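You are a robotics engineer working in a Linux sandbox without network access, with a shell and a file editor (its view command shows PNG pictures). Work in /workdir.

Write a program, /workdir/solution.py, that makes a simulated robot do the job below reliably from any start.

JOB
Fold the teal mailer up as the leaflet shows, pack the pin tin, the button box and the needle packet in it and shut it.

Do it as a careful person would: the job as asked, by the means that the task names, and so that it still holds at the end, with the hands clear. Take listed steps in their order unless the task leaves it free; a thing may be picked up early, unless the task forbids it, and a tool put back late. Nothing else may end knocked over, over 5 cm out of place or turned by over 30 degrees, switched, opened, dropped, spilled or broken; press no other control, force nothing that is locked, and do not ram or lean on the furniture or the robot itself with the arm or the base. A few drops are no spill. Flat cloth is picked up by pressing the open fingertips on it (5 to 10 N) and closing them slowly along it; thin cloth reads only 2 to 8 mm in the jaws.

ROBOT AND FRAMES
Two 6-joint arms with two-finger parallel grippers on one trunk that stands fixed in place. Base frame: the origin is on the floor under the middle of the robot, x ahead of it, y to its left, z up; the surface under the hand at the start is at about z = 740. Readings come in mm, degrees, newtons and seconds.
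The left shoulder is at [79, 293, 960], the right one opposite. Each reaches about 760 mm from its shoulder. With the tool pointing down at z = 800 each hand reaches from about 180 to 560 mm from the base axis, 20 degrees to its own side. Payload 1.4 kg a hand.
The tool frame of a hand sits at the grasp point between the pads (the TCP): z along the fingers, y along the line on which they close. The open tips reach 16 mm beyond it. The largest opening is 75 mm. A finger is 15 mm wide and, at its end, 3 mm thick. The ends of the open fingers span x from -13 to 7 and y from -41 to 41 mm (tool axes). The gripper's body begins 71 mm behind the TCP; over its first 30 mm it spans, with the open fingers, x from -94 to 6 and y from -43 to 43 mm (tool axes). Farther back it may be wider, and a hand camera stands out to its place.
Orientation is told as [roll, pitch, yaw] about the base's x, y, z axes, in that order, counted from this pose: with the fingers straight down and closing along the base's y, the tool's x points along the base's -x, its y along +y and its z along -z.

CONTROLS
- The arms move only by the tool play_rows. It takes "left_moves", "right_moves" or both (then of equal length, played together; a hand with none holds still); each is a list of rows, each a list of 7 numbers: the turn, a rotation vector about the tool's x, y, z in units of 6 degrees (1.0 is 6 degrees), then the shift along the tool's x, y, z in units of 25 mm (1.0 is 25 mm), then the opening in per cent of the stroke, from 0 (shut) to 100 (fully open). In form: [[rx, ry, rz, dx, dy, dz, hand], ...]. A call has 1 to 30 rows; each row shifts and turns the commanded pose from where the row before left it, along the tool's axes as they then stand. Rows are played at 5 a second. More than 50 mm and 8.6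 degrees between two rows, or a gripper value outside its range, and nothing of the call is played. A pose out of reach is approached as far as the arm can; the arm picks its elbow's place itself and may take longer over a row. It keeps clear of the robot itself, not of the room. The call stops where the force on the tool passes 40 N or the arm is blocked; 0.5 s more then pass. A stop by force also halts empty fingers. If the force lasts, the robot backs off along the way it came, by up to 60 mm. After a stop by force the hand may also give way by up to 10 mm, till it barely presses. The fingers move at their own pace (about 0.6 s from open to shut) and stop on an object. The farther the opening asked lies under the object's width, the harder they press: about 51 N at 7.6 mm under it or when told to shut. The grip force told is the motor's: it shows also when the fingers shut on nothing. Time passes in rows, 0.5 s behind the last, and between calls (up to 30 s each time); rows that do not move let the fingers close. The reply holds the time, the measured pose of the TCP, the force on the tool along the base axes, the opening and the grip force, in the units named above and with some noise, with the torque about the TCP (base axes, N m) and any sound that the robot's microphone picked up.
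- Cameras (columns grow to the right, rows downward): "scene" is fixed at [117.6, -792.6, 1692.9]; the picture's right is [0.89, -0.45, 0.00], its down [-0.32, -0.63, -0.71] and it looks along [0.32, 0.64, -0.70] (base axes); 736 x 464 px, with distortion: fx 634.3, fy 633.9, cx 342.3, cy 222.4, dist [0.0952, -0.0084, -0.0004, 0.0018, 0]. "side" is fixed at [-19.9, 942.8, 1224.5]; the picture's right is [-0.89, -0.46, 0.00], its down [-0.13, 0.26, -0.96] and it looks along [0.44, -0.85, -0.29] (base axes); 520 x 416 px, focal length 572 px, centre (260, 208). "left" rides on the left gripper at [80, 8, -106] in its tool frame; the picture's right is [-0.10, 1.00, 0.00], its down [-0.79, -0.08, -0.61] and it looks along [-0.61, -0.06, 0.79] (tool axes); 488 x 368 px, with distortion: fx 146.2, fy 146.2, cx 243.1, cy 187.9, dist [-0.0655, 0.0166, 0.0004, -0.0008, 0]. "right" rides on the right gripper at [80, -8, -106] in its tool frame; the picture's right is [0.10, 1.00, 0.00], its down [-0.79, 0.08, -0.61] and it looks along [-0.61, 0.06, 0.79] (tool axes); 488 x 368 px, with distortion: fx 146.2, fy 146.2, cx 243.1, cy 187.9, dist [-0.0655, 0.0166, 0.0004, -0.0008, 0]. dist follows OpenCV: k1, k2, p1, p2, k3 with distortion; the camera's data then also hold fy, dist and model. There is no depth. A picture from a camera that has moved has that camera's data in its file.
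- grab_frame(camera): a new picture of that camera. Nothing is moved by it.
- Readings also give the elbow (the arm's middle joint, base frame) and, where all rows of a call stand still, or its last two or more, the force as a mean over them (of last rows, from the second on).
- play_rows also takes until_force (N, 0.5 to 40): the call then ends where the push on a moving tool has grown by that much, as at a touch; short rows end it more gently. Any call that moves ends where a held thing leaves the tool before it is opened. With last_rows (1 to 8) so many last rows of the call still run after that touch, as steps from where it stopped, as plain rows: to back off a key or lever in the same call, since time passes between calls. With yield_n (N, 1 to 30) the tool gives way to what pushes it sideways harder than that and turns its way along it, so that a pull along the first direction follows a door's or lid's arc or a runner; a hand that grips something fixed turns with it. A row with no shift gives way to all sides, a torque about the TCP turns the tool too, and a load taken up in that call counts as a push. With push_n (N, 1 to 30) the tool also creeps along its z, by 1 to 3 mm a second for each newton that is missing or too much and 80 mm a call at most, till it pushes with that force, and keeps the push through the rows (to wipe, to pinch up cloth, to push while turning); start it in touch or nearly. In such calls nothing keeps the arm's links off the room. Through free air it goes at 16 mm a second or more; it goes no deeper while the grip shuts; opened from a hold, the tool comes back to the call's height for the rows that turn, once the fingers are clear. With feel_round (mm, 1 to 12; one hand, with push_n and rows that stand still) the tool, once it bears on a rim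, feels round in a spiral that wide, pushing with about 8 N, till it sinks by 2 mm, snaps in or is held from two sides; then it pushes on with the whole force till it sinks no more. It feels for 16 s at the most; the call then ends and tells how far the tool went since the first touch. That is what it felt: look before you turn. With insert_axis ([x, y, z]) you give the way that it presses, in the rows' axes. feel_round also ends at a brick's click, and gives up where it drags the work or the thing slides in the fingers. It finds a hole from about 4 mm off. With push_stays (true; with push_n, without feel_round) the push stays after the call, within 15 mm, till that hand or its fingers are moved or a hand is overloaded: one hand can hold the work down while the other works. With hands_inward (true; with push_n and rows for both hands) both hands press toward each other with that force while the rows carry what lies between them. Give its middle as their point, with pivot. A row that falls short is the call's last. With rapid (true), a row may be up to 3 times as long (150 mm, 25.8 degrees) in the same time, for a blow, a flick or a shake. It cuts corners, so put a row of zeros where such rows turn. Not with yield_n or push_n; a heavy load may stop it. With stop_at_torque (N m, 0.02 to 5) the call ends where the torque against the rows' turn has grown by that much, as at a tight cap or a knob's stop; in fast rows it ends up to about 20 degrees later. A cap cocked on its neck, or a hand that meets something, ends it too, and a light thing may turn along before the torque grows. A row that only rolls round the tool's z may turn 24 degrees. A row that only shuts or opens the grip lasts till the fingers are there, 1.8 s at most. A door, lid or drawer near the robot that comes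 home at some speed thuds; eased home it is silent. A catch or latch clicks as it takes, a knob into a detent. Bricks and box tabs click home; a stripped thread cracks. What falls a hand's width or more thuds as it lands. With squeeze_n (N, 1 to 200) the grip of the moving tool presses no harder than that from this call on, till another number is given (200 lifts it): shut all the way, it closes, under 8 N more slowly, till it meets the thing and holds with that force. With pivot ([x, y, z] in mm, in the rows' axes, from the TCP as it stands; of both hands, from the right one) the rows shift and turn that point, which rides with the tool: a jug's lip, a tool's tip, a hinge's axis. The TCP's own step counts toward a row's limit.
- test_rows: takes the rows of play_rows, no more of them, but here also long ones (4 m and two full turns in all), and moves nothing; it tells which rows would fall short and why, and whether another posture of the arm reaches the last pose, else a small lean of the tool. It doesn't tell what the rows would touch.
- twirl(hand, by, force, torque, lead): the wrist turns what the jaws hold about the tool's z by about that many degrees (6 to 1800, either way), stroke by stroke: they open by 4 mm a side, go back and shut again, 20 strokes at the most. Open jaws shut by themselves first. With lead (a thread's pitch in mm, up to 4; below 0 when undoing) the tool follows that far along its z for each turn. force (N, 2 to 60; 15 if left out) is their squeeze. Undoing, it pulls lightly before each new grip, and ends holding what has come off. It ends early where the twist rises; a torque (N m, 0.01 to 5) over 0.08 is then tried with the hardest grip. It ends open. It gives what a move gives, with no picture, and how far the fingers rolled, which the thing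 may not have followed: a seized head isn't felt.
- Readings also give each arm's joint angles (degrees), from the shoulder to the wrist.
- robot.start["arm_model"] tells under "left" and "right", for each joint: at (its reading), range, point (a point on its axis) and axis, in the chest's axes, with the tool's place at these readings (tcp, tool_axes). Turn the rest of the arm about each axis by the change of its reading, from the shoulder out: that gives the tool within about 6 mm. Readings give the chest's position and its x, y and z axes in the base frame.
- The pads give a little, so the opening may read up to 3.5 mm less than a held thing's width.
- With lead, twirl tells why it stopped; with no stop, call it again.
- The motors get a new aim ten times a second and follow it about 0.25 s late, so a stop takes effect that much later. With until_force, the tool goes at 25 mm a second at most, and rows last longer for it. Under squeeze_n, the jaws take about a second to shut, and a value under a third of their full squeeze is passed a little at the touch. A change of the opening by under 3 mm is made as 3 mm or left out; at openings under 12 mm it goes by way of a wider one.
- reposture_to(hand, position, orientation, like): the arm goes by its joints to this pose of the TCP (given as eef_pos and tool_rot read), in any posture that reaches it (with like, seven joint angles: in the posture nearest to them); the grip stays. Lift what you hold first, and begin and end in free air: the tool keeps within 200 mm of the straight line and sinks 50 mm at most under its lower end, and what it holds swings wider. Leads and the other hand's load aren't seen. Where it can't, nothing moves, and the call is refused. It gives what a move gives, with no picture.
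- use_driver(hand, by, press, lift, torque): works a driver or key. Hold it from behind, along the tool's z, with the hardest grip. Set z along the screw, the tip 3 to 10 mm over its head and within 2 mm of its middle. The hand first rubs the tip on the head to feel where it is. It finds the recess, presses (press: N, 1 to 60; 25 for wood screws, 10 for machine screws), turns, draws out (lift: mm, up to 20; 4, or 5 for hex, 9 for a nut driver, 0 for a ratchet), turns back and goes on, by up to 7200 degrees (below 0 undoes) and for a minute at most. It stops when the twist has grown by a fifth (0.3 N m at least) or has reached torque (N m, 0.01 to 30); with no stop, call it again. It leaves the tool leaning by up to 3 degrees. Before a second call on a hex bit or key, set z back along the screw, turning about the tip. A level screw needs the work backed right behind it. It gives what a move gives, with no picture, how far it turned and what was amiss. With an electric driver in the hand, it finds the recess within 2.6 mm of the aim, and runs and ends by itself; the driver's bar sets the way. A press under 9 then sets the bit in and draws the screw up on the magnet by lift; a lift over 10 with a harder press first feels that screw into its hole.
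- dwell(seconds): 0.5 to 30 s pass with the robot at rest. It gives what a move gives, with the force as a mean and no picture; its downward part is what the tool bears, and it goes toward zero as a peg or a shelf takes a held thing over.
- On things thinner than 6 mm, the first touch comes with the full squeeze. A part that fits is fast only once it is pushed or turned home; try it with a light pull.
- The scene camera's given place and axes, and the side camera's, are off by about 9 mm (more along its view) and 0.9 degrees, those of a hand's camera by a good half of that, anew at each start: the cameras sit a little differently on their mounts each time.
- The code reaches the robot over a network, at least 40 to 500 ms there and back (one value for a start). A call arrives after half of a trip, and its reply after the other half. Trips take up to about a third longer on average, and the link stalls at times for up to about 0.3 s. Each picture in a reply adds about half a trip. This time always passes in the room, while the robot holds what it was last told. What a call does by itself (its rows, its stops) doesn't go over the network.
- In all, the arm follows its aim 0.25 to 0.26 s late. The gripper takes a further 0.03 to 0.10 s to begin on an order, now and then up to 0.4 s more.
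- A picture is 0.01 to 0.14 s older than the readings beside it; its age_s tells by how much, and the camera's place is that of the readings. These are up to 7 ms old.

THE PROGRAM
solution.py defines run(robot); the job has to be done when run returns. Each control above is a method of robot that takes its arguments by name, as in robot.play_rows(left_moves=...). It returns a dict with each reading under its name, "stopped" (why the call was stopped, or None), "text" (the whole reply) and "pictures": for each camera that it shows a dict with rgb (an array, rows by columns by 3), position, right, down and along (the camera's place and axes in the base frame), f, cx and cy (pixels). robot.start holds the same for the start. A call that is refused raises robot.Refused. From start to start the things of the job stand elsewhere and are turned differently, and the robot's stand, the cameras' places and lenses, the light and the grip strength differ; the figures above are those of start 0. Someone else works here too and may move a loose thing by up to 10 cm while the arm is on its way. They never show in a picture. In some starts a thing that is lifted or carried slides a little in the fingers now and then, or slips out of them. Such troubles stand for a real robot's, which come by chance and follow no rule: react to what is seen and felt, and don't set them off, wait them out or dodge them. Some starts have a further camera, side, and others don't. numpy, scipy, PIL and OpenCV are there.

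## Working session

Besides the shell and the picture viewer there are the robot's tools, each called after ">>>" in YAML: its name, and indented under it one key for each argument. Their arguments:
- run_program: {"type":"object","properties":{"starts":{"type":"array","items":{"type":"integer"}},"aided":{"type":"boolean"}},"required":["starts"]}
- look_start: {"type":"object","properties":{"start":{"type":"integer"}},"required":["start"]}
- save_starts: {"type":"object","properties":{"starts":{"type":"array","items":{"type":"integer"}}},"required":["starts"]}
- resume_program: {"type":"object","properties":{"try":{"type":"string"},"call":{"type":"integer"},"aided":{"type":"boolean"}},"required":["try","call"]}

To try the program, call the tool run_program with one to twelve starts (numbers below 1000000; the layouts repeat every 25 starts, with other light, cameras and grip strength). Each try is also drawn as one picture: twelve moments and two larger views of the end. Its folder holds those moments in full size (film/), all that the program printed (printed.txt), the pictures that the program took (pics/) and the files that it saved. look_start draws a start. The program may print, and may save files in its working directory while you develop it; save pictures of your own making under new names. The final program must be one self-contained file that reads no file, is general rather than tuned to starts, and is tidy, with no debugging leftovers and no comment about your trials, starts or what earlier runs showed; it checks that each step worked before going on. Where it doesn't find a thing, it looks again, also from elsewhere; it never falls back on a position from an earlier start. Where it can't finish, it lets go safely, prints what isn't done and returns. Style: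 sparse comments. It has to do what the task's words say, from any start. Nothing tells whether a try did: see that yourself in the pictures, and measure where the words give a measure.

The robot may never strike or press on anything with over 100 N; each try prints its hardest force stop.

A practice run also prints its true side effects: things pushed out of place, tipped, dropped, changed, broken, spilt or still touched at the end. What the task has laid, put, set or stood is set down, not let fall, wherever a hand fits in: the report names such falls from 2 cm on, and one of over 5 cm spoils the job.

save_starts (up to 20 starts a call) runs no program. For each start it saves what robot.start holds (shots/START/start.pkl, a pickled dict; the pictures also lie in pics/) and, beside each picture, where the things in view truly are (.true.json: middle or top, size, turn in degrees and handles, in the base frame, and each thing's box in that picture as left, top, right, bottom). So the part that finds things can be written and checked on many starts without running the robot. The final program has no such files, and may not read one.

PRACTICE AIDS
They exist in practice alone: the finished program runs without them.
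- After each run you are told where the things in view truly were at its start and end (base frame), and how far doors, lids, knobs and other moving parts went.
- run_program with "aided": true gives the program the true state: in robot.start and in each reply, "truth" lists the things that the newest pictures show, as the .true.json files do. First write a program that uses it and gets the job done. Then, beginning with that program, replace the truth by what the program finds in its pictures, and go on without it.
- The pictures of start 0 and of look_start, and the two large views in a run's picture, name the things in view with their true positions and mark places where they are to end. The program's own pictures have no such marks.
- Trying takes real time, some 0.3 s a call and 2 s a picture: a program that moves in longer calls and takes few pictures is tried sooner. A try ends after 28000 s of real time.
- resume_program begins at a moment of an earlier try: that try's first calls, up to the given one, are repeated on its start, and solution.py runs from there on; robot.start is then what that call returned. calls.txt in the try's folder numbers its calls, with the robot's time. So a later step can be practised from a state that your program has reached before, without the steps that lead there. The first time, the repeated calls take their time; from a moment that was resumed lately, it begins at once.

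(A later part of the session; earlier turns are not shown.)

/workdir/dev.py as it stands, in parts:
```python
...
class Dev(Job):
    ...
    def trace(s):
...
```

>>> run_program:
  starts: [35,36,37,38]
  aided: true

```text
start 35: the program ran to its end; ended at 1010 s after 387 calls; force stops 0; side effects: parcel front is still touched; picture: runs/074_start35/film.png
truly, at the start (base frame, mm): teal mailer middle [388.0, -100.0, 741.0], turned 113.0 degrees; pin tin middle [315.0, 134.0, 748.0], turned 119.0 degrees; teal mailer inside top [384.0, -101.0, 743.0], turned 113.0 degrees; button box middle [391.0, 140.0, 748.0], turned -92.0 degrees; needle packet middle [627.0, 169.0, 748.0], turned -75.0 degrees; teal mailer right back ear middle [285.0, -40.0, 741.0], turned to 0.0 degrees (shut 90.0, open 0.0); teal mailer right lid wing middle [220.0, -76.0, 741.0], turned to 0.0 degrees (shut 90.0, open 0.0); teal mailer right inner wall middle [324.0, 54.0, 741.0], turned to 0.0 degrees (shut 90.0, open 0.0); teal mailer back wall middle [320.0, -128.0, 741.0], turned to -0.0 degrees (shut 90.0, open 0.0); teal mailer lid middle [253.0, -156.0, 741.0], turned to -0.0 degrees (shut 90.0, open 0.0); teal mailer right wall top middle [336.0, 27.0, 741.0], turned to -0.0 degrees (shut 90.0, open 0.0); teal mailer right outer wall middle [347.0, -2.0, 741.0], turned to -0.0 degrees (shut 90.0, open 0.0); teal mailer tuck flap middle [189.0, -182.0, 741.0], turned to -0.0 degrees (shut 90.0, open 0.0); teal mailer right front ear middle [419.0, 16.0, 741.0], turned to -0.0 degrees (shut 90.0, open 0.0); teal mailer left lid wing middle [286.0, -236.0, 741.0], turned to 0.0 degrees (shut 90.0, open 0.0); teal mailer left back ear middle [357.0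, -215.0, 741.0], turned to 0.0 degrees (shut 90.0, open 0.0)
truly, at the end (base frame, mm): teal mailer middle [388.0, -146.0, 742.0], turned 90.0 degrees; pin tin middle [443.0, 193.0, 748.0], turned -180.0 degrees; teal mailer inside top [384.0, -146.0, 743.0], turned 90.0 degrees; button box middle [367.0, 192.0, 748.0], turned 0.0 degrees; needle packet middle [581.0, 197.0, 748.0], turned -180.0 degrees; teal mailer front wall middle [435.0, -146.0, 769.0], turned to 87.3 degrees (shut 90.0, open 0.0); teal mailer left front ear middle [415.0, -223.0, 768.0], turned to 83.6 degrees (shut 90.0, open 0.0); teal mailer right inner wall middle [388.0, -58.0, 798.0], turned to 62.4 degrees (shut 90.0, open 0.0); teal mailer right lid wing middle [305.0, -59.0, 827.0], turned to -0.2 degrees (shut 90.0, open 0.0); teal mailer right wall top middle [388.0, -32.0, 786.0], turned to 50.3 degrees (shut 90.0, open 0.0); teal mailer right back ear middle [360.0, -71.0, 769.0], turned to 90.3 degrees (shut 90.0, open 0.0); teal mailer left back ear middle [359.0, -221.0, 769.0], turned to 89.6 degrees (shut 90.0, open 0.0); teal mailer right front ear middle [416.0, -72.0, 768.0], turned to 91.0 degrees (shut 90.0, open 0.0); teal mailer right outer wall middle [388.0, -49.0, 762.0], turned to 48.6 degrees (shut 90.0, open 0.0); teal mailer left outer wall middle [387.0, -252.0, 742.0], turned to 0.6 degrees (shut 90.0, open 0.0); teal mailer lid middle [305.0, -145.0, 827.0], turned to -43.1 degrees (shut 90.0, open 0.0)
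truly, parts that move: teal mailer right back ear turns from 90 (shut) to 0 (open) degrees: 0 at the start, -62.8 to 152.1 on the way, 90.3 at the end; teal mailer right lid wing turns from 90 (shut) to 0 (open) degrees: 0 at the start, -0.3 to 0.2 on the way, -0.2 at the end; teal mailer right inner wall turns from 90 (shut) to 0 (open) degrees: 0 at the start, 0 to 108 on the way, 62.4 at the end; teal mailer back wall turns from 90 (shut) to 0 (open) degrees: -0 at the start, -0.1 to 156 on the way, 86.3 at the end; teal mailer lid turns from 90 (shut) to 0 (open) degrees: -0 at the start, -80.2 to 42.6 on the way, -43.1 at the end; teal mailer right wall top turns from 90 (shut) to 0 (open) degrees: -0 at the start, -0 to 98.8 on the way, 50.3 at the end; teal mailer right outer wall turns from 90 (shut) to 0 (open) degrees: -0 at the start, -0 to 90.5 on the way, 48.6 at the end; teal mailer tuck flap turns from 90 (shut) to 0 (open) degrees: -0 at the start, -0 to 6.9 on the way, 0.4 at the end

start 36: the program ran to its end; ended at 1059 s after 419 calls; force stops 0; side effects: parcel front is still touched; picture: runs/074_start36/film.png
truly, at the start (base frame, mm): teal mailer middle [499.0, -168.0, 741.0], turned 163.0 degrees; pin tin middle [420.0, 9.0, 748.0], turned -71.0 degrees; teal mailer inside top [498.0, -172.0, 743.0], turned 163.0 degrees; button box middle [669.0, 85.0, 748.0], turned 61.0 degrees; needle packet middle [543.0, -24.0, 748.0], turned 9.0 degrees; teal mailer right inner wall middle [340.0, -119.0, 741.0], turned to -0.0 degrees (shut 90.0, open 0.0); teal mailer right wall top middle [368.0, -128.0, 741.0], turned to -0.0 degrees (shut 90.0, open 0.0); teal mailer right back ear middle [387.0, -209.0, 741.0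], turned to 0.0 degrees (shut 90.0, open 0.0); teal mailer right outer wall middle [398.0, -137.0, 741.0], turned to -0.0 degrees (shut 90.0, open 0.0); teal mailer right lid wing middle [373.0, -283.0, 741.0], turned to 0.0 degrees (shut 90.0, open 0.0); teal mailer right front ear middle [430.0, -71.0, 741.0], turned to -0.0 degrees (shut 90.0, open 0.0); teal mailer back wall middle [478.0, -239.0, 741.0], turned to -0.0 degrees (shut 90.0, open 0.0); teal mailer lid middle [456.0, -308.0, 741.0], turned to -0.0 degrees (shut 90.0, open 0.0); teal mailer front wall middle [521.0, -98.0, 741.0], turned to 0.0 degrees (shut 90.0, open 0.0); teal mailer tuck flap middle [436.0, -374.0, 741.0], turned to -0.0 degrees (shut 90.0, open 0.0); teal mailer left back ear middle [569.0, -265.0, 741.0], turned to 0.0 degrees (shut 90.0, open 0.0)
truly, at the end (base frame, mm): teal mailer middle [416.0, -61.0, 742.0], turned 91.0 degrees; pin tin middle [416.0, 136.0, 748.0], turned 1.0 degrees; teal mailer inside top [412.0, -61.0, 743.0], turned 91.0 degrees; button box middle [583.0, 141.0, 748.0], turned 1.0 degrees; needle packet middle [504.0, 138.0, 748.0], turned 0.0 degrees; teal mailer front wall middle [463.0, -61.0, 769.0], turned to 89.5 degrees (shut 90.0, open 0.0); teal mailer right front ear middle [441.0, 14.0, 768.0], turned to 89.4 degrees (shut 90.0, open 0.0); teal mailer left inner wall middle [417.0, -150.0, 799.0], turned to 62.2 degrees (shut 90.0, open 0.0); teal mailer right inner wall middle [415.0, 10.0, 769.0], turned to 85.3 degrees (shut 90.0, open 0.0); teal mailer right wall top middle [415.0, 14.0, 796.0], turned to 93.9 degrees (shut 90.0, open 0.0); teal mailer right outer wall middle [415.0, 17.0, 769.0], turned to 89.5 degrees (shut 90.0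, open 0.0); teal mailer left lid wing middle [339.0, -149.0, 829.0], turned to -0.6 degrees (shut 90.0, open 0.0); teal mailer left back ear middle [390.0, -136.0, 768.0], turned to 91.5 degrees (shut 90.0, open 0.0); teal mailer left wall top middle [418.0, -175.0, 786.0], turned to 49.0 degrees (shut 90.0, open 0.0); teal mailer right back ear middle [388.0, 13.0, 768.0], turned to 89.4 degrees (shut 90.0, open 0.0); teal mailer left front ear middle [444.0, -135.0, 768.0], turned to 90.7 degrees (shut 90.0, open 0.0)
truly, parts that move: teal mailer right inner wall turns from 90 (shut) to 0 (open) degrees: -0 at the start, -0 to 108.4 on the way, 85.3 at the end; teal mailer right wall top turns from 90 (shut) to 0 (open) degrees: -0 at the start, -0 to 98.1 on the way, 93.9 at the end; teal mailer right back ear turns from 90 (shut) to 0 (open) degrees: 0 at the start, -56.1 to 151.2 on the way, 89.4 at the end; teal mailer right outer wall turns from 90 (shut) to 0 (open) degrees: -0 at the start, -0.1 to 90.5 on the way, 89.5 at the end; teal mailer right lid wing turns from 90 (shut) to 0 (open) degrees: 0 at the start, 0 to 0.2 on the way, 0.1 at the end; teal mailer right front ear turns from 90 (shut) to 0 (open) degrees: -0 at the start, -19.1 to 151.7 on the way, 89.4 at the end; teal mailer back wall turns from 90 (shut) to 0 (open) degrees: -0 at the start, -0.1 to 154 on the way, 88.9 at the end; teal mailer lid turns from 90 (shut) to 0 (open) degrees: -0 at the start, -78.1 to 47.3 on the way, -42.2 at the end

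start 37: the program ran to its end; ended at 1236 s after 513 calls; force stops 0; side effects: parcel front is still touched; picture: runs/074_start37/film.png
truly, at the start (base frame, mm): teal mailer middle [339.0, -94.0, 741.0], turned 18.0 degrees; pin tin middle [256.0, 205.0, 748.0], turned 168.0 degrees; teal mailer inside top [338.0, -90.0, 743.0], turned 18.0 degrees; button box middle [457.0, 92.0, 748.0], turned -173.0 degrees; needle packet middle [479.0, 186.0, 748.0], turned 85.0 degrees; teal mailer back wall middle [316.0, -23.0, 741.0], turned to -0.0 degrees (shut 90.0, open 0.0); teal mailer left back ear middle [226.0, -54.0, 741.0], turned to 0.0 degrees (shut 90.0, open 0.0); teal mailer left outer wall middle [238.0, -126.0, 741.0], turned to -0.0 degrees (shut 90.0, open 0.0); teal mailer front wall middle [362.0, -164.0, 741.0], turned to 0.0 degrees (shut 90.0, open 0.0); teal mailer right back ear middle [407.0, 4.0, 741.0], turned to 0.0 degrees (shut 90.0, open 0.0); teal mailer lid middle [294.0, 46.0, 741.0], turned to -0.0 degrees (shut 90.0, open 0.0); teal mailer right outer wall middle [440.0, -61.0, 741.0], turned to -0.0 degrees (shut 90.0, open 0.0); teal mailer left wall top middle [209.0, -136.0, 741.0], turned to -0.0 degrees (shut 90.0, open 0.0); teal mailer left front ear middle [271.0, -192.0, 741.0], turned to -0.0 degrees (shut 90.0, open 0.0); teal mailer left lid wing middle [211.0, 19.0, 741.0], turned to 0.0 degrees (shut 90.0, open 0.0); teal mailer tuck flap middle [273.0, 111.0, 741.0], turned to -0.0 degrees (shut 90.0, open 0.0)
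truly, at the end (base frame, mm): teal mailer middle [377.0, 17.0, 742.0], turned 93.0 degrees; pin tin middle [345.0, 238.0, 748.0], turned 180.0 degrees; teal mailer inside top [373.0, 17.0, 743.0], turned 93.0 degrees; button box middle [419.0, 238.0, 748.0], turned 180.0 degrees; needle packet middle [479.0, 242.0, 748.0], turned 90.0 degrees; teal mailer front wall middle [423.0, 20.0, 769.0], turned to 89.8 degrees (shut 90.0, open 0.0); teal mailer right front ear middle [399.0, 94.0, 767.0], turned to 89.4 degrees (shut 90.0, open 0.0); teal mailer left inner wall middle [382.0, -71.0, 799.0], turned to 62.5 degrees (shut 90.0, open 0.0); teal mailer right inner wall middle [372.0, 88.0, 769.0], turned to 84.9 degrees (shut 90.0, open 0.0); teal mailer right wall top middle [372.0, 92.0, 796.0], turned to 94.3 degrees (shut 90.0, open 0.0); teal mailer left lid wing middle [306.0, -74.0, 831.0], turned to -0.0 degrees (shut 90.0, open 0.0); teal mailer right outer wall middle [372.0, 96.0, 769.0], turned to 89.5 degrees (shut 90.0, open 0.0); teal mailer left back ear middle [354.0, -59.0, 768.0], turned to 89.4 degrees (shut 90.0, open 0.0); teal mailer left wall top middle [383.0, -96.0, 787.0], turned to 49.4 degrees (shut 90.0, open 0.0); teal mailer left outer wall middle [382.0, -79.0, 763.0], turned to 49.3 degrees (shut 90.0, open 0.0); teal mailer left front ear middle [408.0, -55.0, 768.0], turned to 93.6 degrees (shut 90.0, open 0.0)
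truly, parts that move: teal mailer back wall turns from 90 (shut) to 0 (open) degrees: -0 at the start, -0.1 to 152.7 on the way, 89.3 at the end; teal mailer left back ear turns from 90 (shut) to 0 (open) degrees: 0 at the start, -51.5 to 150.6 on the way, 89.4 at the end; teal mailer left outer wall turns from 90 (shut) to 0 (open) degrees: -0 at the start, -0 to 90.5 on the way, 49.3 at the end; teal mailer front wall turns from 90 (shut) to 0 (open) degrees: 0 at the start, 0 to 146.1 on the way, 89.8 at the end; teal mailer right back ear turns from 90 (shut) to 0 (open) degrees: 0 at the start, -51.5 to 147.2 on the way, 89.4 at the end; teal mailer lid turns from 90 (shut) to 0 (open) degrees: -0 at the start, -75.6 to 32.5 on the way, -38.9 at the end; teal mailer right outer wall turns from 90 (shut) to 0 (open) degrees: -0 at the start, -0.1 to 90.5 on the way, 89.5 at the end; teal mailer left wall top turns from 90 (shut) to 0 (open) degrees: -0 at the start, -0.4 to 99 on the way, 49.4 at the end

start 38: the program ran to its end; ended at 1089 s after 432 calls; force stops 0; side effects: parcel front is still touched; picture: runs/074_start38/film.png
truly, at the start (base frame, mm): teal mailer middle [372.0, -227.0, 741.0], turned -80.0 degrees; pin tin middle [310.0, 81.0, 748.0], turned 11.0 degrees; teal mailer inside top [376.0, -226.0, 743.0], turned -80.0 degrees; button box middle [549.0, 19.0, 748.0], turned 29.0 degrees; needle packet middle [404.0, 145.0, 748.0], turned -84.0 degrees; teal mailer front wall middle [300.0, -240.0, 741.0], turned to 0.0 degrees (shut 90.0, open 0.0); teal mailer left inner wall middle [342.0, -62.0, 741.0], turned to -0.0 degrees (shut 90.0, open 0.0); teal mailer right front ear middle [318.0, -333.0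, 741.0], turned to -0.0 degrees (shut 90.0, open 0.0); teal mailer left front ear middle [284.0, -146.0, 741.0], turned to -0.0 degrees (shut 90.0, open 0.0); teal mailer right outer wall middle [391.0, -331.0, 741.0], turned to -0.0 degrees (shut 90.0, open 0.0); teal mailer left outer wall middle [353.0, -122.0, 741.0], turned to -0.0 degrees (shut 90.0, open 0.0); teal mailer left wall top middle [348.0, -92.0, 741.0], turned to -0.0 degrees (shut 90.0, open 0.0); teal mailer back wall middle [445.0, -213.0, 741.0], turned to -0.0 degrees (shut 90.0, open 0.0); teal mailer right wall top middle [396.0, -361.0, 741.0], turned to -0.0 degrees (shut 90.0, open 0.0); teal mailer right back ear middle [460.0, -307.0, 741.0], turned to 0.0 degrees (shut 90.0, open 0.0); teal mailer left back ear middle [427.0, -120.0, 741.0], turned to 0.0 degrees (shut 90.0, open 0.0)
truly, at the end (base frame, mm): teal mailer middle [381.0, -32.0, 742.0], turned 91.0 degrees; pin tin middle [464.0, 191.0, 748.0], turned 0.0 degrees; teal mailer inside top [377.0, -33.0, 743.0], turned 91.0 degrees; button box middle [550.0, 188.0, 748.0], turned 0.0 degrees; needle packet middle [386.0, 186.0, 748.0], turned 0.0 degrees; teal mailer front wall middle [427.0, -31.0, 769.0], turned to 90.5 degrees (shut 90.0, open 0.0); teal mailer right front ear middle [405.0, 43.0, 767.0], turned to 89.4 degrees (shut 90.0, open 0.0); teal mailer right inner wall middle [379.0, 39.0, 770.0], turned to 89.2 degrees (shut 90.0, open 0.0); teal mailer right wall top middle [379.0, 43.0, 797.0], turned to 90.1 degrees (shut 90.0, open 0.0); teal mailer right outer wall middle [379.0, 46.0, 769.0], turned to 89.5 degrees (shut 90.0, open 0.0); teal mailer right back ear middle [352.0, 42.0, 768.0], turned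 to 89.4 degrees (shut 90.0, open 0.0); teal mailer back wall middle [334.0, -34.0, 769.0], turned to 89.6 degrees (shut 90.0, open 0.0); teal mailer left front ear middle [409.0, -106.0, 767.0], turned to 92.1 degrees (shut 90.0, open 0.0); teal mailer left inner wall middle [383.0, -121.0, 798.0], turned to 62.3 degrees (shut 90.0, open 0.0); teal mailer left back ear middle [356.0, -109.0, 768.0], turned to 88.4 degrees (shut 90.0, open 0.0); teal mailer lid middle [302.0, -34.0, 828.0], turned to -45.4 degrees (shut 90.0, open 0.0)
truly, parts that move: teal mailer front wall turns from 90 (shut) to 0 (open) degrees: 0 at the start, -0.1 to 151.5 on the way, 90.5 at the end; teal mailer left inner wall turns from 90 (shut) to 0 (open) degrees: -0 at the start, -0 to 108 on the way, 62.3 at the end; teal mailer right front ear turns from 90 (shut) to 0 (open) degrees: -0 at the start, -47.1 to 156.5 on the way, 89.4 at the end; teal mailer left front ear turns from 90 (shut) to 0 (open) degrees: -0 at the start, -47.1 to 155.8 on the way, 92.1 at the end; teal mailer right outer wall turns from 90 (shut) to 0 (open) degrees: -0 at the start, -0 to 90.5 on the way, 89.5 at the end; teal mailer left outer wall turns from 90 (shut) to 0 (open) degrees: -0 at the start, -0 to 90.5 on the way, 47.9 at the end; teal mailer left wall top turns from 90 (shut) to 0 (open) degrees: -0 at the start, -0 to 99.2 on the way, 50.1 at the end; teal mailer back wall turns from 90 (shut) to 0 (open) degrees: -0 at the start, -0.1 to 158.3 on the way, 89.6 at the end
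```

```bash
cd /workdir; ./lg 074 11 12 | cut -c1-1100; ./lg 074 | grep -v -E "^\[1[12]\]|side wall" | cut -c1-600
```

```text
== 074_start35
[11] roll and lock the left side wall t=676 call=245 F11| carry r 394,-146,90| look l #34 391,-147,91 err 2.4,-1.4,0.0 mv 3| look l #35 387,-148,90 err -0.4,-2.3,-0.0 mv 5 back 86/89| left 273| look l #36 384,-149,90 err -0.4,-2.4,0.2 mv 3 owal+ 89/90 wtop+ 87/70 iwal+ 92/107
!! Could not roll and lock the left side wall: the side wall does not lock.| look r #37 384,-145,90 err 0.4,0.7,0.2 mv 4 wtop+ 87/50 iwal+ 92/62 fear- 90/84| look l #38 386,-149,90 err 0.8,-1.8,0.4 mv 4 iwal+ 92/62
!! Could not roll and lock the left side wall: the side wall does not lock.| look r #39 386,-146,90 err 1.4,1.0,0.2 mv 3 iwal+ 92/62| look l #40 389,-148,90 err 1.2,-1.5,-0.1 mv 4 iwal+ 92/62
!! Could not roll and lock the left side wall: the side wall does not lock.| look r #41 388,-146,90 err 1.2,-0.3,-0.4 mv 2 iwal+ 92/62| look l #42++ 391,-147,90 err 3.0,-0.9,-0.1 mv 3 iwal+ 92/62
!! Could not roll and lock the left side wall: the side wall does not lock.|cut at 1009.8 387|
== 074_start36
[11] roll and lock the left side wall t=710 call=265 F11| carry r 406,-121,93| look l #37 410,-119,93 err -1.4,-1.3,-0.5 mv 4| look l #38 406,-119,91 err -1.6,-1.9,-0.7 mv 3 back 85/88| left 293| left 294| left 295| look l #39 401,-117,91 err -2.0,-1.3,0.3 mv 6 owal+ 90/90 wtop+ 89/78 iwal+ 92/101| 304 heard: click
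[12] roll and lock the right side wall t=815 call=309 F20| look l #40 396,-121,91 err -1.5,-4.7,-0.3 mv 6 wtop+ 87/95 iwal+ 92/84| carry l 418,-77,90| look r #41 417,-73,90 err -2.4,-1.3,-0.3 mv 4 wtop+ 87/95 iwal+ 92/84| left 333| left 335| look r #42 415,-70,90 err -1.7,2.3,0.3 mv 4 wtop+ 87/94 iwal+ 92/85 owal- 86/90 wtop- 100/70 iwal- 92/107
!! Could not roll and lock the right side wall: the side wall does not lock.| look l #43+ 416,-65,90 err -1.2,-2.0,-0.0 mv 5 wtop+ 87/95 iwal+ 92/85 iwal- 92/62| look r #45 416,-65,90 err -1.4,-1.1,-0.4 mv 0 wtop+ 87/94 iwal+ 92/85 iwal- 92/62
!! Could not roll and lock the right side wall: the side wall does not lock.| look l #46 416,-64,90 err -1.3,-3.5,0.3 mv 1 wtop+ 87/95 iwal+ 92/85| look r #47+ 416,-61,91 err -0.3,-0.1,0.2 mv 3 wtop+ 87/94 iwal+ 92/85 iwal- 92/62
!! Could not roll and lock the right side wall: the side wall does not lock.|cut at 1058.9 419|
== 074_start37
[11] roll and lock the left side wall t=832 call=330 F10| carry r 382,-121,91| look l #40 384,-123,91 err 0.7,-3.3,0.4 mv 2| look l #41 382,-121,91 err 0.8,-1.8,0.7 mv 3 back 85/87| left 357| 360 heard: click| look l #42 376,-124,90 err -2.8,-3.8,-0.1 mv 6 lid -30 owal+ 89/90 wtop+ 87/83 iwal+ 92/96
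[12] roll and lock the right side wall t=927 call=372 F19| look l #43+ 379,-121,90 err -1.1,-2.3,0.4 mv 4 lid -40/-39| carry l 382,5,94| look r #45 380,11,93 err 1.1,1.3,-0.7 mv 6 wtop+ 87/95 iwal+ 92/84| left 398| left 400| look r #46 377,14,93 err -1.4,2.4,0.4 mv 5 wtop+ 87/94 iwal+ 92/85 owal- 91/90 wtop- 85/70 iwal- 92/107
!! Could not roll and lock the right side wall: the side wall does not lock.| look l #47 375,11,94 err -3.4,-2.2,0.6 mv 4 wtop- 85/48 iwal- 92/62| look r #48+ 376,16,94 err -1.1,2.7,0.7 mv 5 wtop+ 87/95 iwal+ 92/85 iwal- 92/62
!! Could not roll and lock the right side wall: the side wall does not lock.| look l #50 376,12,94 err -1.1,-3.0,0.6 mv 4 wtop+ 87/95 iwal- 92/62| look r #51 377,17,94 err 0.0,1.9,0.7 mv 5 wtop+ 87/94 iwal+ 92/85 iwal- 92/62
!! Could not roll and lock the right side wall: the side wall does not lock.| look l #52+ 375,13,94 err -1.6,-4.2,-0.4 mv 4 wtop+ 87/95 iwal+ 92/85 iwal- 92/62| look r #54 377,19,94 err -0.2,2.2,0.7 mv 7 wtop+ 87/94 iwal+ 92/85 iwal- 92/62
!! Could not roll and lock the right side wall: the side wall does not lock.|cut at 1236.2 513|
== 074_start38
[11] roll and lock the left side wall t=676 call=258 F10| carry r 395,-130,90| look l #35 395,-129,91 err 0.9,-1.4,-0.2 mv 1| look l #36 392,-129,90 err 0.1,-2.1,-0.3 mv 3 back 88/90| left 285| 288 heard: click| look l #37 387,-130,90 err -1.7,-2.7,-0.5 mv 5 owal+ 90/90 wtop+ 87/85 iwal+ 92/94
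[12] roll and lock the right side wall t=771 call=300 F16| look l #38 385,-126,90 err -3.4,-1.8,-0.3 mv 5 lid -50/-46| carry l 388,-42,93| look r #39 392,-38,93 err 1.6,0.3,-0.5 mv 6| left 325| look r #40 392,-34,94 err 1.9,0.6,-0.5 mv 3 owal- 90/90 wtop- 86/70 iwal- 92/107
!! Could not roll and lock the right side wall: the side wall does not lock.| look l #41 389,-30,97 err -0.6,-2.7,-0.6 mv 5 iwal- 92/62| look r #42 393,-27,98 err 2.2,0.9,0.1 mv 5 iwal- 92/62
!! Could not roll and lock the right side wall: the side wall does not lock.| look l #43 391,-24,100 err 0.1,0.0,-0.3 mv 4 iwal- 92/62| look r #44++ 394,-25,100 err 3.2,0.6,0.4 mv 3
!! Could not roll and lock the right side wall: the side wall does not lock.| look l #47 389,-19,105 err -2.1,-1.0,0.4 mv 8 owal- 89/48 wtop- 86/50 iwal- 92/62| carry l 378,-32,91| look r #48++ 378,-32,91 err -2.6,0.4,0.3 mv 0 iwal- 92/62
!! Could not roll and lock the right side wall: the mailer does not look as it should.|cut at 1089.0 432|
== 074_start35
[3] put the needle packet aside t=151 call=53 F7| pick nee 634,171,-74 err 7.4,0.2,-0 z748 tilt0 w 60.6
  tuck tries 1 | strokes 2 | | | cut at 1009.8 387
== 074_start36
[5] fold the back wall t=250 call=101 F18| look l #20 453,-63,166 err -2.3,-2.6,-0.1 mv 2| look r #21 453,-60,166 err -2.5,1.3,0.2 mv 3| look r #22 453,-61,166 err -1.9,0.2,0.1 mv 1 back -2/-0 lid 14| look r #23 454,-61,166 err -1.1,-0.0,-0.0 mv 1 back 4/3 lid 16/16| push lag -0.9| STOP 144 ["left hand out of reach, approached as far as the arm can: row 7 (row 7: the arm can't take that pose from this posture; short by 10.0 mm and 0.0 degrees)"] qL 30,71,20,78,62,20 qR 4,23,116,15,55,27
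!! Could not fold the back wall: out of reach.| look l #24 454,-64,166 err -0.7,-1.1,0.1 mv 3 back 85/85 lid -39/-39
  tuck tries 2 | strokes 2 | | | cut at 1058.9 419
== 074_start37
  tuck tries 2 | strokes 6 | | | cut at 1236.2 513
== 074_start38
  tuck tries 2 | strokes 2 | | | cut at 1089.0 432
```

```bash
cd /workdir; for a in "074_start35 272 290" "074_start36 292 306" "074_start36 332 346" "074_start37 356 363" "074_start37 397 405" "074_start38 284 291" "074_start38 324 331"; do echo "== $a"; ./trc $a | grep -v travel | cut -c1-150; done
```

```text
== 074_start35 272 290
272 pinch_side:1628 l 72,17,19 d-3,-1,-1 F-2,-1,-3 w17.4 g6 wtop+=80 iwal+=89
273 pinch_side:1629 l 75,16,21 d0,-2,1 F-0,0,-0 w10.8 g3 r -24,-45,33 d11,-0,9 F-0,0,2 w2.7 back=87 wtop+=70 iwal+=107 box1,4,0,1
274 pinch_side:1629 l 77,15,21 d2,-3,1 F1,1,0 w10.5 g2 r -26,-45,30 d9,-0,7 F0,1,12 w2.7
275 pinch_side:1630 l 76,17,4 d-1,0,2 F0,2,8 w10.8 g4
276 pinch_side:1631 l 78,20,8 d3,2,-2 F-0,-1,-2 w24.9
277 pinch_side:1632 l 78,18,79 d3,0,-1 F-2,-2,-0 w24.9
281 press_side:1640 l 72,18,62 d0,0,-4 F-2,-3,-0 w0.0
282 press_side:1641 l 73,17,55 d-3,4,13 F1,0,19 w0.0
283 press_side:1642 l 71,15,90 d-1,-3,8 F2,3,-1 w0.0
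285 press_side:1640 l 68,18,64 d-1,0,-2 F-3,-2,0 w0.0
286 press_side:1641 l 69,12,43 d-4,-2,2 F-1,0,1 w0.0
287 press_side:1642 l 67,15,89 d-2,-3,7 F3,2,-0 w0.0
289 press_side:1640 l 74,19,66 d0,1,-0 F2,1,0 w0.0
290 press_side:1641 l 75,18,56 d-3,4,14 F-0,-1,23 w0.0 wtop+=72 iwal+=104
== 074_start36 292 306
292 pinch_side:1628 l 72,16,21 d-3,-2,1 F-2,-3,-3 w17.0 g8 wtop+=80 iwal+=89
293 pinch_side:1629 l 75,16,20 d0,-2,0 F-2,-3,2 w10.9 g3 r -23,-44,33 d11,-1,10 F1,0,2 w2.6 wtop+=70 iwal+=107
294 pinch_side:1629 l 76,17,20 d1,-1,0 F-1,-1,1 w13.0 g0
295 pinch_side:1629 l 76,15,22 d1,-3,2 F-0,-1,-1 w10.1 g2
296 pinch_side:1629 r -24,-42,30 d10,1,8 F-1,-0,11 w2.6
297 pinch_side:1630 l 77,16,3 d-0,-0,2 F-0,1,3 w9.9 g1 wtop+=78 iwal+=102
298 pinch_side:1631 l 74,17,13 d-1,-1,3 F-2,-3,1 w25.0
299 pinch_side:1632 l 75,17,83 d0,-1,3 F1,1,-1 w25.0
303 press_side:1640 l 71,19,65 d-1,1,-1 F0,0,0 w0.0
304 press_side:1641 l 72,18,52 d-3,4,10 F2,1,20 w0.0 back=88 wtop+=95 iwal+=84
305 press_side:1642 l 71,18,82 d-1,-0,-0 F-2,-1,0 w0.0
== 074_start36 332 346
332 pinch_side:1627 r -69,16,13 d6,-2,-1 F3,0,3 w28.6 iwal-=59
333 pinch_side:1628 l 21,-47,33 d-18,-9,17 F-0,-0,1 w2.6 r -75,15,19 d0,-3,-1 F0,-1,-0 w16.3 g0 bear-=89 wtop-=70 iwal-=106 box0,-1,-1,1
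334 pinch_side:1628 l 24,-45,29 d-15,-6,12 F0,1,11 w2.6 r -75,15,22 d0,-3,2 F0,-0,-2 w16.3 g0 box2,-0,-1,0
335 pinch_side:1629 l 22,-47,32 d-18,-8,16 F1,0,1 w2.6 r -74,15,23 d1,-3,3 F-1,-0,0 w10.4 g2
336 pinch_side:1629 l 24,-45,29 d-16,-7,12 F2,1,10 w2.6
337 pinch_side:1630 r -74,15,8 d1,-1,4 F0,-0,7 w10.7 g4
338 pinch_side:1631 r -73,15,14 d2,-3,4 F1,-1,-1 w24.6
339 pinch_side:1632 r -74,16,83 d1,-2,3 F1,0,-0 w24.6
343 press_side:1640 r -72,20,65 d-1,2,-1 F-0,1,1 w0.0
344 press_side:1641 r -73,17,54 d0,3,7 F-1,-2,20 w0.0
345 press_side:1642 r -71,18,82 d0,-0,0 F-1,-1,-0 w0.0
== 074_start37 356 363
356 pinch_side:1627 l 68,14,16 d-7,-4,2 F-5,-3,3 w28.3 iwal+=61
357 pinch_side:1628 l 70,15,18 d-5,-3,-2 F-0,-1,-0 w16.8 g0 r -25,-44,33 d10,-3,10 F0,0,0 w2.6 wtop+=73 iwal+=100
358 pinch_side:1628 l 72,14,23 d-3,-4,3 F-0,2,-0 w15.1 g1 r -26,-44,31 d9,-2,8 F-2,-1,16 w2.6 wtop+=75 iwal+=96
359 pinch_side:1629 l 74,14,24 d-1,-4,4 F2,1,-2 w9.4 g4 wtop+=70 iwal+=110
360 pinch_side:1630 l 75,14,8 d-2,-2,6 F-0,0,7 w9.4 g5 wtop+=84 iwal+=97
361 pinch_side:1631 l 74,16,14 d-1,-2,4 F-1,-2,-1 w25.4
362 pinch_side:1632 l 75,17,84 d-0,-1,4 F-2,-3,0 w25.4 box1,3,-1,2
== 074_start37 397 405
397 pinch_side:1627 r -68,17,14 d7,-1,-0 F2,1,3 w27.6 iwal-=60
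398 pinch_side:1628 l 25,-43,32 d-13,-8,13 F-1,0,-0 w2.4 r -72,17,18 d3,-1,-2 F-0,-1,-0 w16.3 g0 fear-=89 wtop-=71 iwal-=103
399 pinch_side:1628 l 27,-42,30 d-11,-7,10 F3,2,12 w2.4 r -74,16,22 d1,-2,2 F2,-1,-1 w16.3 g0 wtop-=72 iwal-=100
400 pinch_side:1629 l 25,-43,32 d-13,-7,12 F0,-1,1 w2.4 r -74,16,23 d1,-2,3 F2,-1,-0 w13.0 g1 wtop-=71 iwal-=105
401 pinch_side:1629 l 26,-43,30 d-12,-7,10 F2,-0,13 w2.4 r -74,16,23 d1,-2,3 F-1,1,-1 w10.3 g2 iwal-=108
402 pinch_side:1630 r -74,17,7 d2,0,3 F1,-0,6 w10.8 g5
403 pinch_side:1631 r -74,17,12 d1,-1,2 F-0,-2,-2 w24.7
404 pinch_side:1632 r -75,16,82 d-0,-2,2 F2,-3,-1 w24.7
== 074_start38 284 291
284 pinch_side:1627 l 70,16,17 d-5,-2,3 F-2,-2,1 w26.2 fear+=90 iwal+=58
285 pinch_side:1628 l 74,17,20 d-1,-1,-0 F-0,-1,-0 w17.0 g0 r -24,-44,32 d10,-1,9 F-1,0,4 w2.4 wtop+=73 iwal+=100
286 pinch_side:1628 l 76,14,20 d1,-4,0 F-3,-1,-0 w17.3 g1 r -25,-44,30 d10,-0,7 F-3,-1,15 w2.4 iwal+=98
287 pinch_side:1629 l 77,14,20 d2,-4,0 F-0,-1,-1 w10.1 g1 back=88 wtop+=75 iwal+=105
288 pinch_side:1630 l 79,13,2 d1,-4,0 F0,0,6 w9.8 g0 wtop+=85 iwal+=95
289 pinch_side:1631 l 77,14,10 d2,-4,0 F-1,-1,-1 w24.7 front=88
290 pinch_side:1632 l 76,14,79 d1,-4,-1 F-0,-0,-0 w24.7
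== 074_start38 324 331
324 pinch_side:1627 r -67,18,13 d8,-0,-1 F3,-0,4 w28.1 iwal-=59
325 pinch_side:1628 l 27,-44,33 d-14,-11,15 F-1,1,1 w2.4 r -73,16,18 d2,-2,-2 F0,-1,-0 w16.1 g0 fear-=89 wtop-=71 iwal-=104 box2,0,1,0
326 pinch_side:1628 l 29,-42,30 d-12,-8,11 F2,0,10 w2.4 r -75,16,22 d0,-2,2 F-0,3,1 w16.1 g1
327 pinch_side:1629 r -75,16,22 d0,-2,2 F-1,2,-0 w10.3 g1 iwal-=108
328 pinch_side:1630 r -74,17,6 d2,0,2 F1,0,6 w10.8 g4
329 pinch_side:1631 r -76,19,11 d-1,1,1 F0,0,-1 w24.7 wtop-=70
330 pinch_side:1632 r -76,18,80 d-1,0,0 F-0,-1,-0 w24.7
```

```bash
cd /workdir; cat > tmp/lk.py <<'E'
import glob,re,sys
for d in sorted(sum([glob.glob('/workdir/runs/'+p+'*') for p in sys.argv[1:]],[])):
    try: L=open(d+'/trace.txt').read().split('\n')
    except: continue
    st={}; out={}
    for l in L:
        for k,v in re.findall(r'(wtop[+-]|iwal[+-]|back)=(-?\d+)',l): st[k]=int(v)
        if re.search(r'lock_side|pinch_side|press_side',l):
            m=[x for x in re.findall(r' ([lr]) (-?\d+),(-?\d+),(-?\d+) d\S+ F(\S+) w([\d.]+)(?: g(\d+))?',l) if abs(int(x[1]))>60]
            if m:
                h,x,y,z,F,w,g=m[0]; s='+' if h=='l' else '-'
                if (0<float(w)<14 or (float(w)==0 and int(z)<59)) : out.setdefault(s,[f"b{st.get('back')}"]).append(f"z{z}w{w}g{g}F{F.split(',')[2]}:{st.get('wtop'+s)}/{st.get('iwal'+s)}")
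    for s,v in out.items(): print(d.split('/')[-1],s,' '.join(v[:8]))
E
python3 tmp/lk.py 063 064 065 066 067 068 069 070 071 072 | cut -c1-230
```

```text
065_start0 + b82 z21w9.2gF2:69/111 z18w8.6gF3:82/99 z16w8.6gF18:82/99 z57w0.0gF-0:82/99 z52w0.0gF21:82/99
065_start0 - b89 z13w9.2gF1:70/110 z13w9.2gF3:70/110 z10w9.2gF13:81/99 z53w0.0gF20:92/87
066_start1 + b81 z23w13.8gF-0:70/107 z22w9.4gF-0:70/110 z21w9.4gF4:70/110 z15w9.6gF10:75/105 z53w0.0gF17:75/105 z17w12.7gF1:73/105 z17w8.8gF-1:73/105
066_start8 + b79 z17w9.2gF1:70/110 z17w9.2gF1:70/110 z10w9.4gF10:77/103 z52w0.0gF17:77/103
066_start9 + b82 z14w9.0gF-0:70/110 z2w8.8gF-0:74/106 z53w0.0gF21:85/94
066_start9 - b88 z15w13.6gF0:70/108 z14w8.4gF2:70/108 z13w8.4gF15:70/108 z54w0.0gF17:89/90
067_start3 + b80 z17w9.2gF-0:70/110 z12w9.5gF9:77/103 z54w0.0gF20:84/96
067_start3 - b88 z18w9.9gF-0:70/109 z16w9.5gF1:73/109 z11w9.5gF6:82/98 z53w0.0gF20:94/85
067_start46 + b81 z21w9.4gF-0:69/111 z19w8.5gF1:72/108 z16w8.5gF21:72/108 z54w0.0gF18:48/72 z54w0.0gF18:47/72 z19w8.5gF1:135/30 z15w8.6gF10:135/33
067_start5 + b82 z23w9.2gF1:70/110 z17w9.2gF10:81/100 z53w0.0gF22:95/84
067_start5 - b87 z14w11.5gF1:71/106 z12w9.2gF0:71/106 z11w9.2gF1:71/106 z8w9.2gF8:80/100 z53w0.0gF23:95/84
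068_start27 + b80 z23w8.8gF-0:70/110 z19w8.8gF23:70/110 z56w0.0gF12:44/76 z56w0.0gF14:46/74 z18w9.0gF0:66/114 z5w9.5gF7:66/114 z56w0.0gF10:44/75
068_start29 + b80 z19w9.0gF0:70/111 z5w9.3gF6:74/106 z54w0.0gF18:80/99
068_start29 - b88 z14w9.3gF-0:72/110 z7w9.3gF6:82/99 z54w0.0gF21:95/84
068_start32 + b83 z15w8.8gF-1:70/109 z11w8.8gF21:70/109 z53w0.0gF19:95/85
068_start32 - b88 z55w0.0gF20:56/67 z44w0.0gF1:56/47 z45w0.0gF1:56/47 z16w0.0gF5:90/73 z53w0.0gF22:53/68 z53w0.0gF21:51/71 z53w0.0gF18:61/60
072_start27 + b82 z24w9.7g2F0:72/108 z22w9.7g2F-0:75/105 z1w9.7g2F4:83/97 z51w0.0gF16:95/85 z41w0.0gF1:95/85
072_start27 - b87 z20w9.5g2F-2:72/108 z20w9.5g2F-3:72/108 z5w9.7g2F4:84/96 z52w0.0gF14:95/84 z52w0.0gF16:95/84
```

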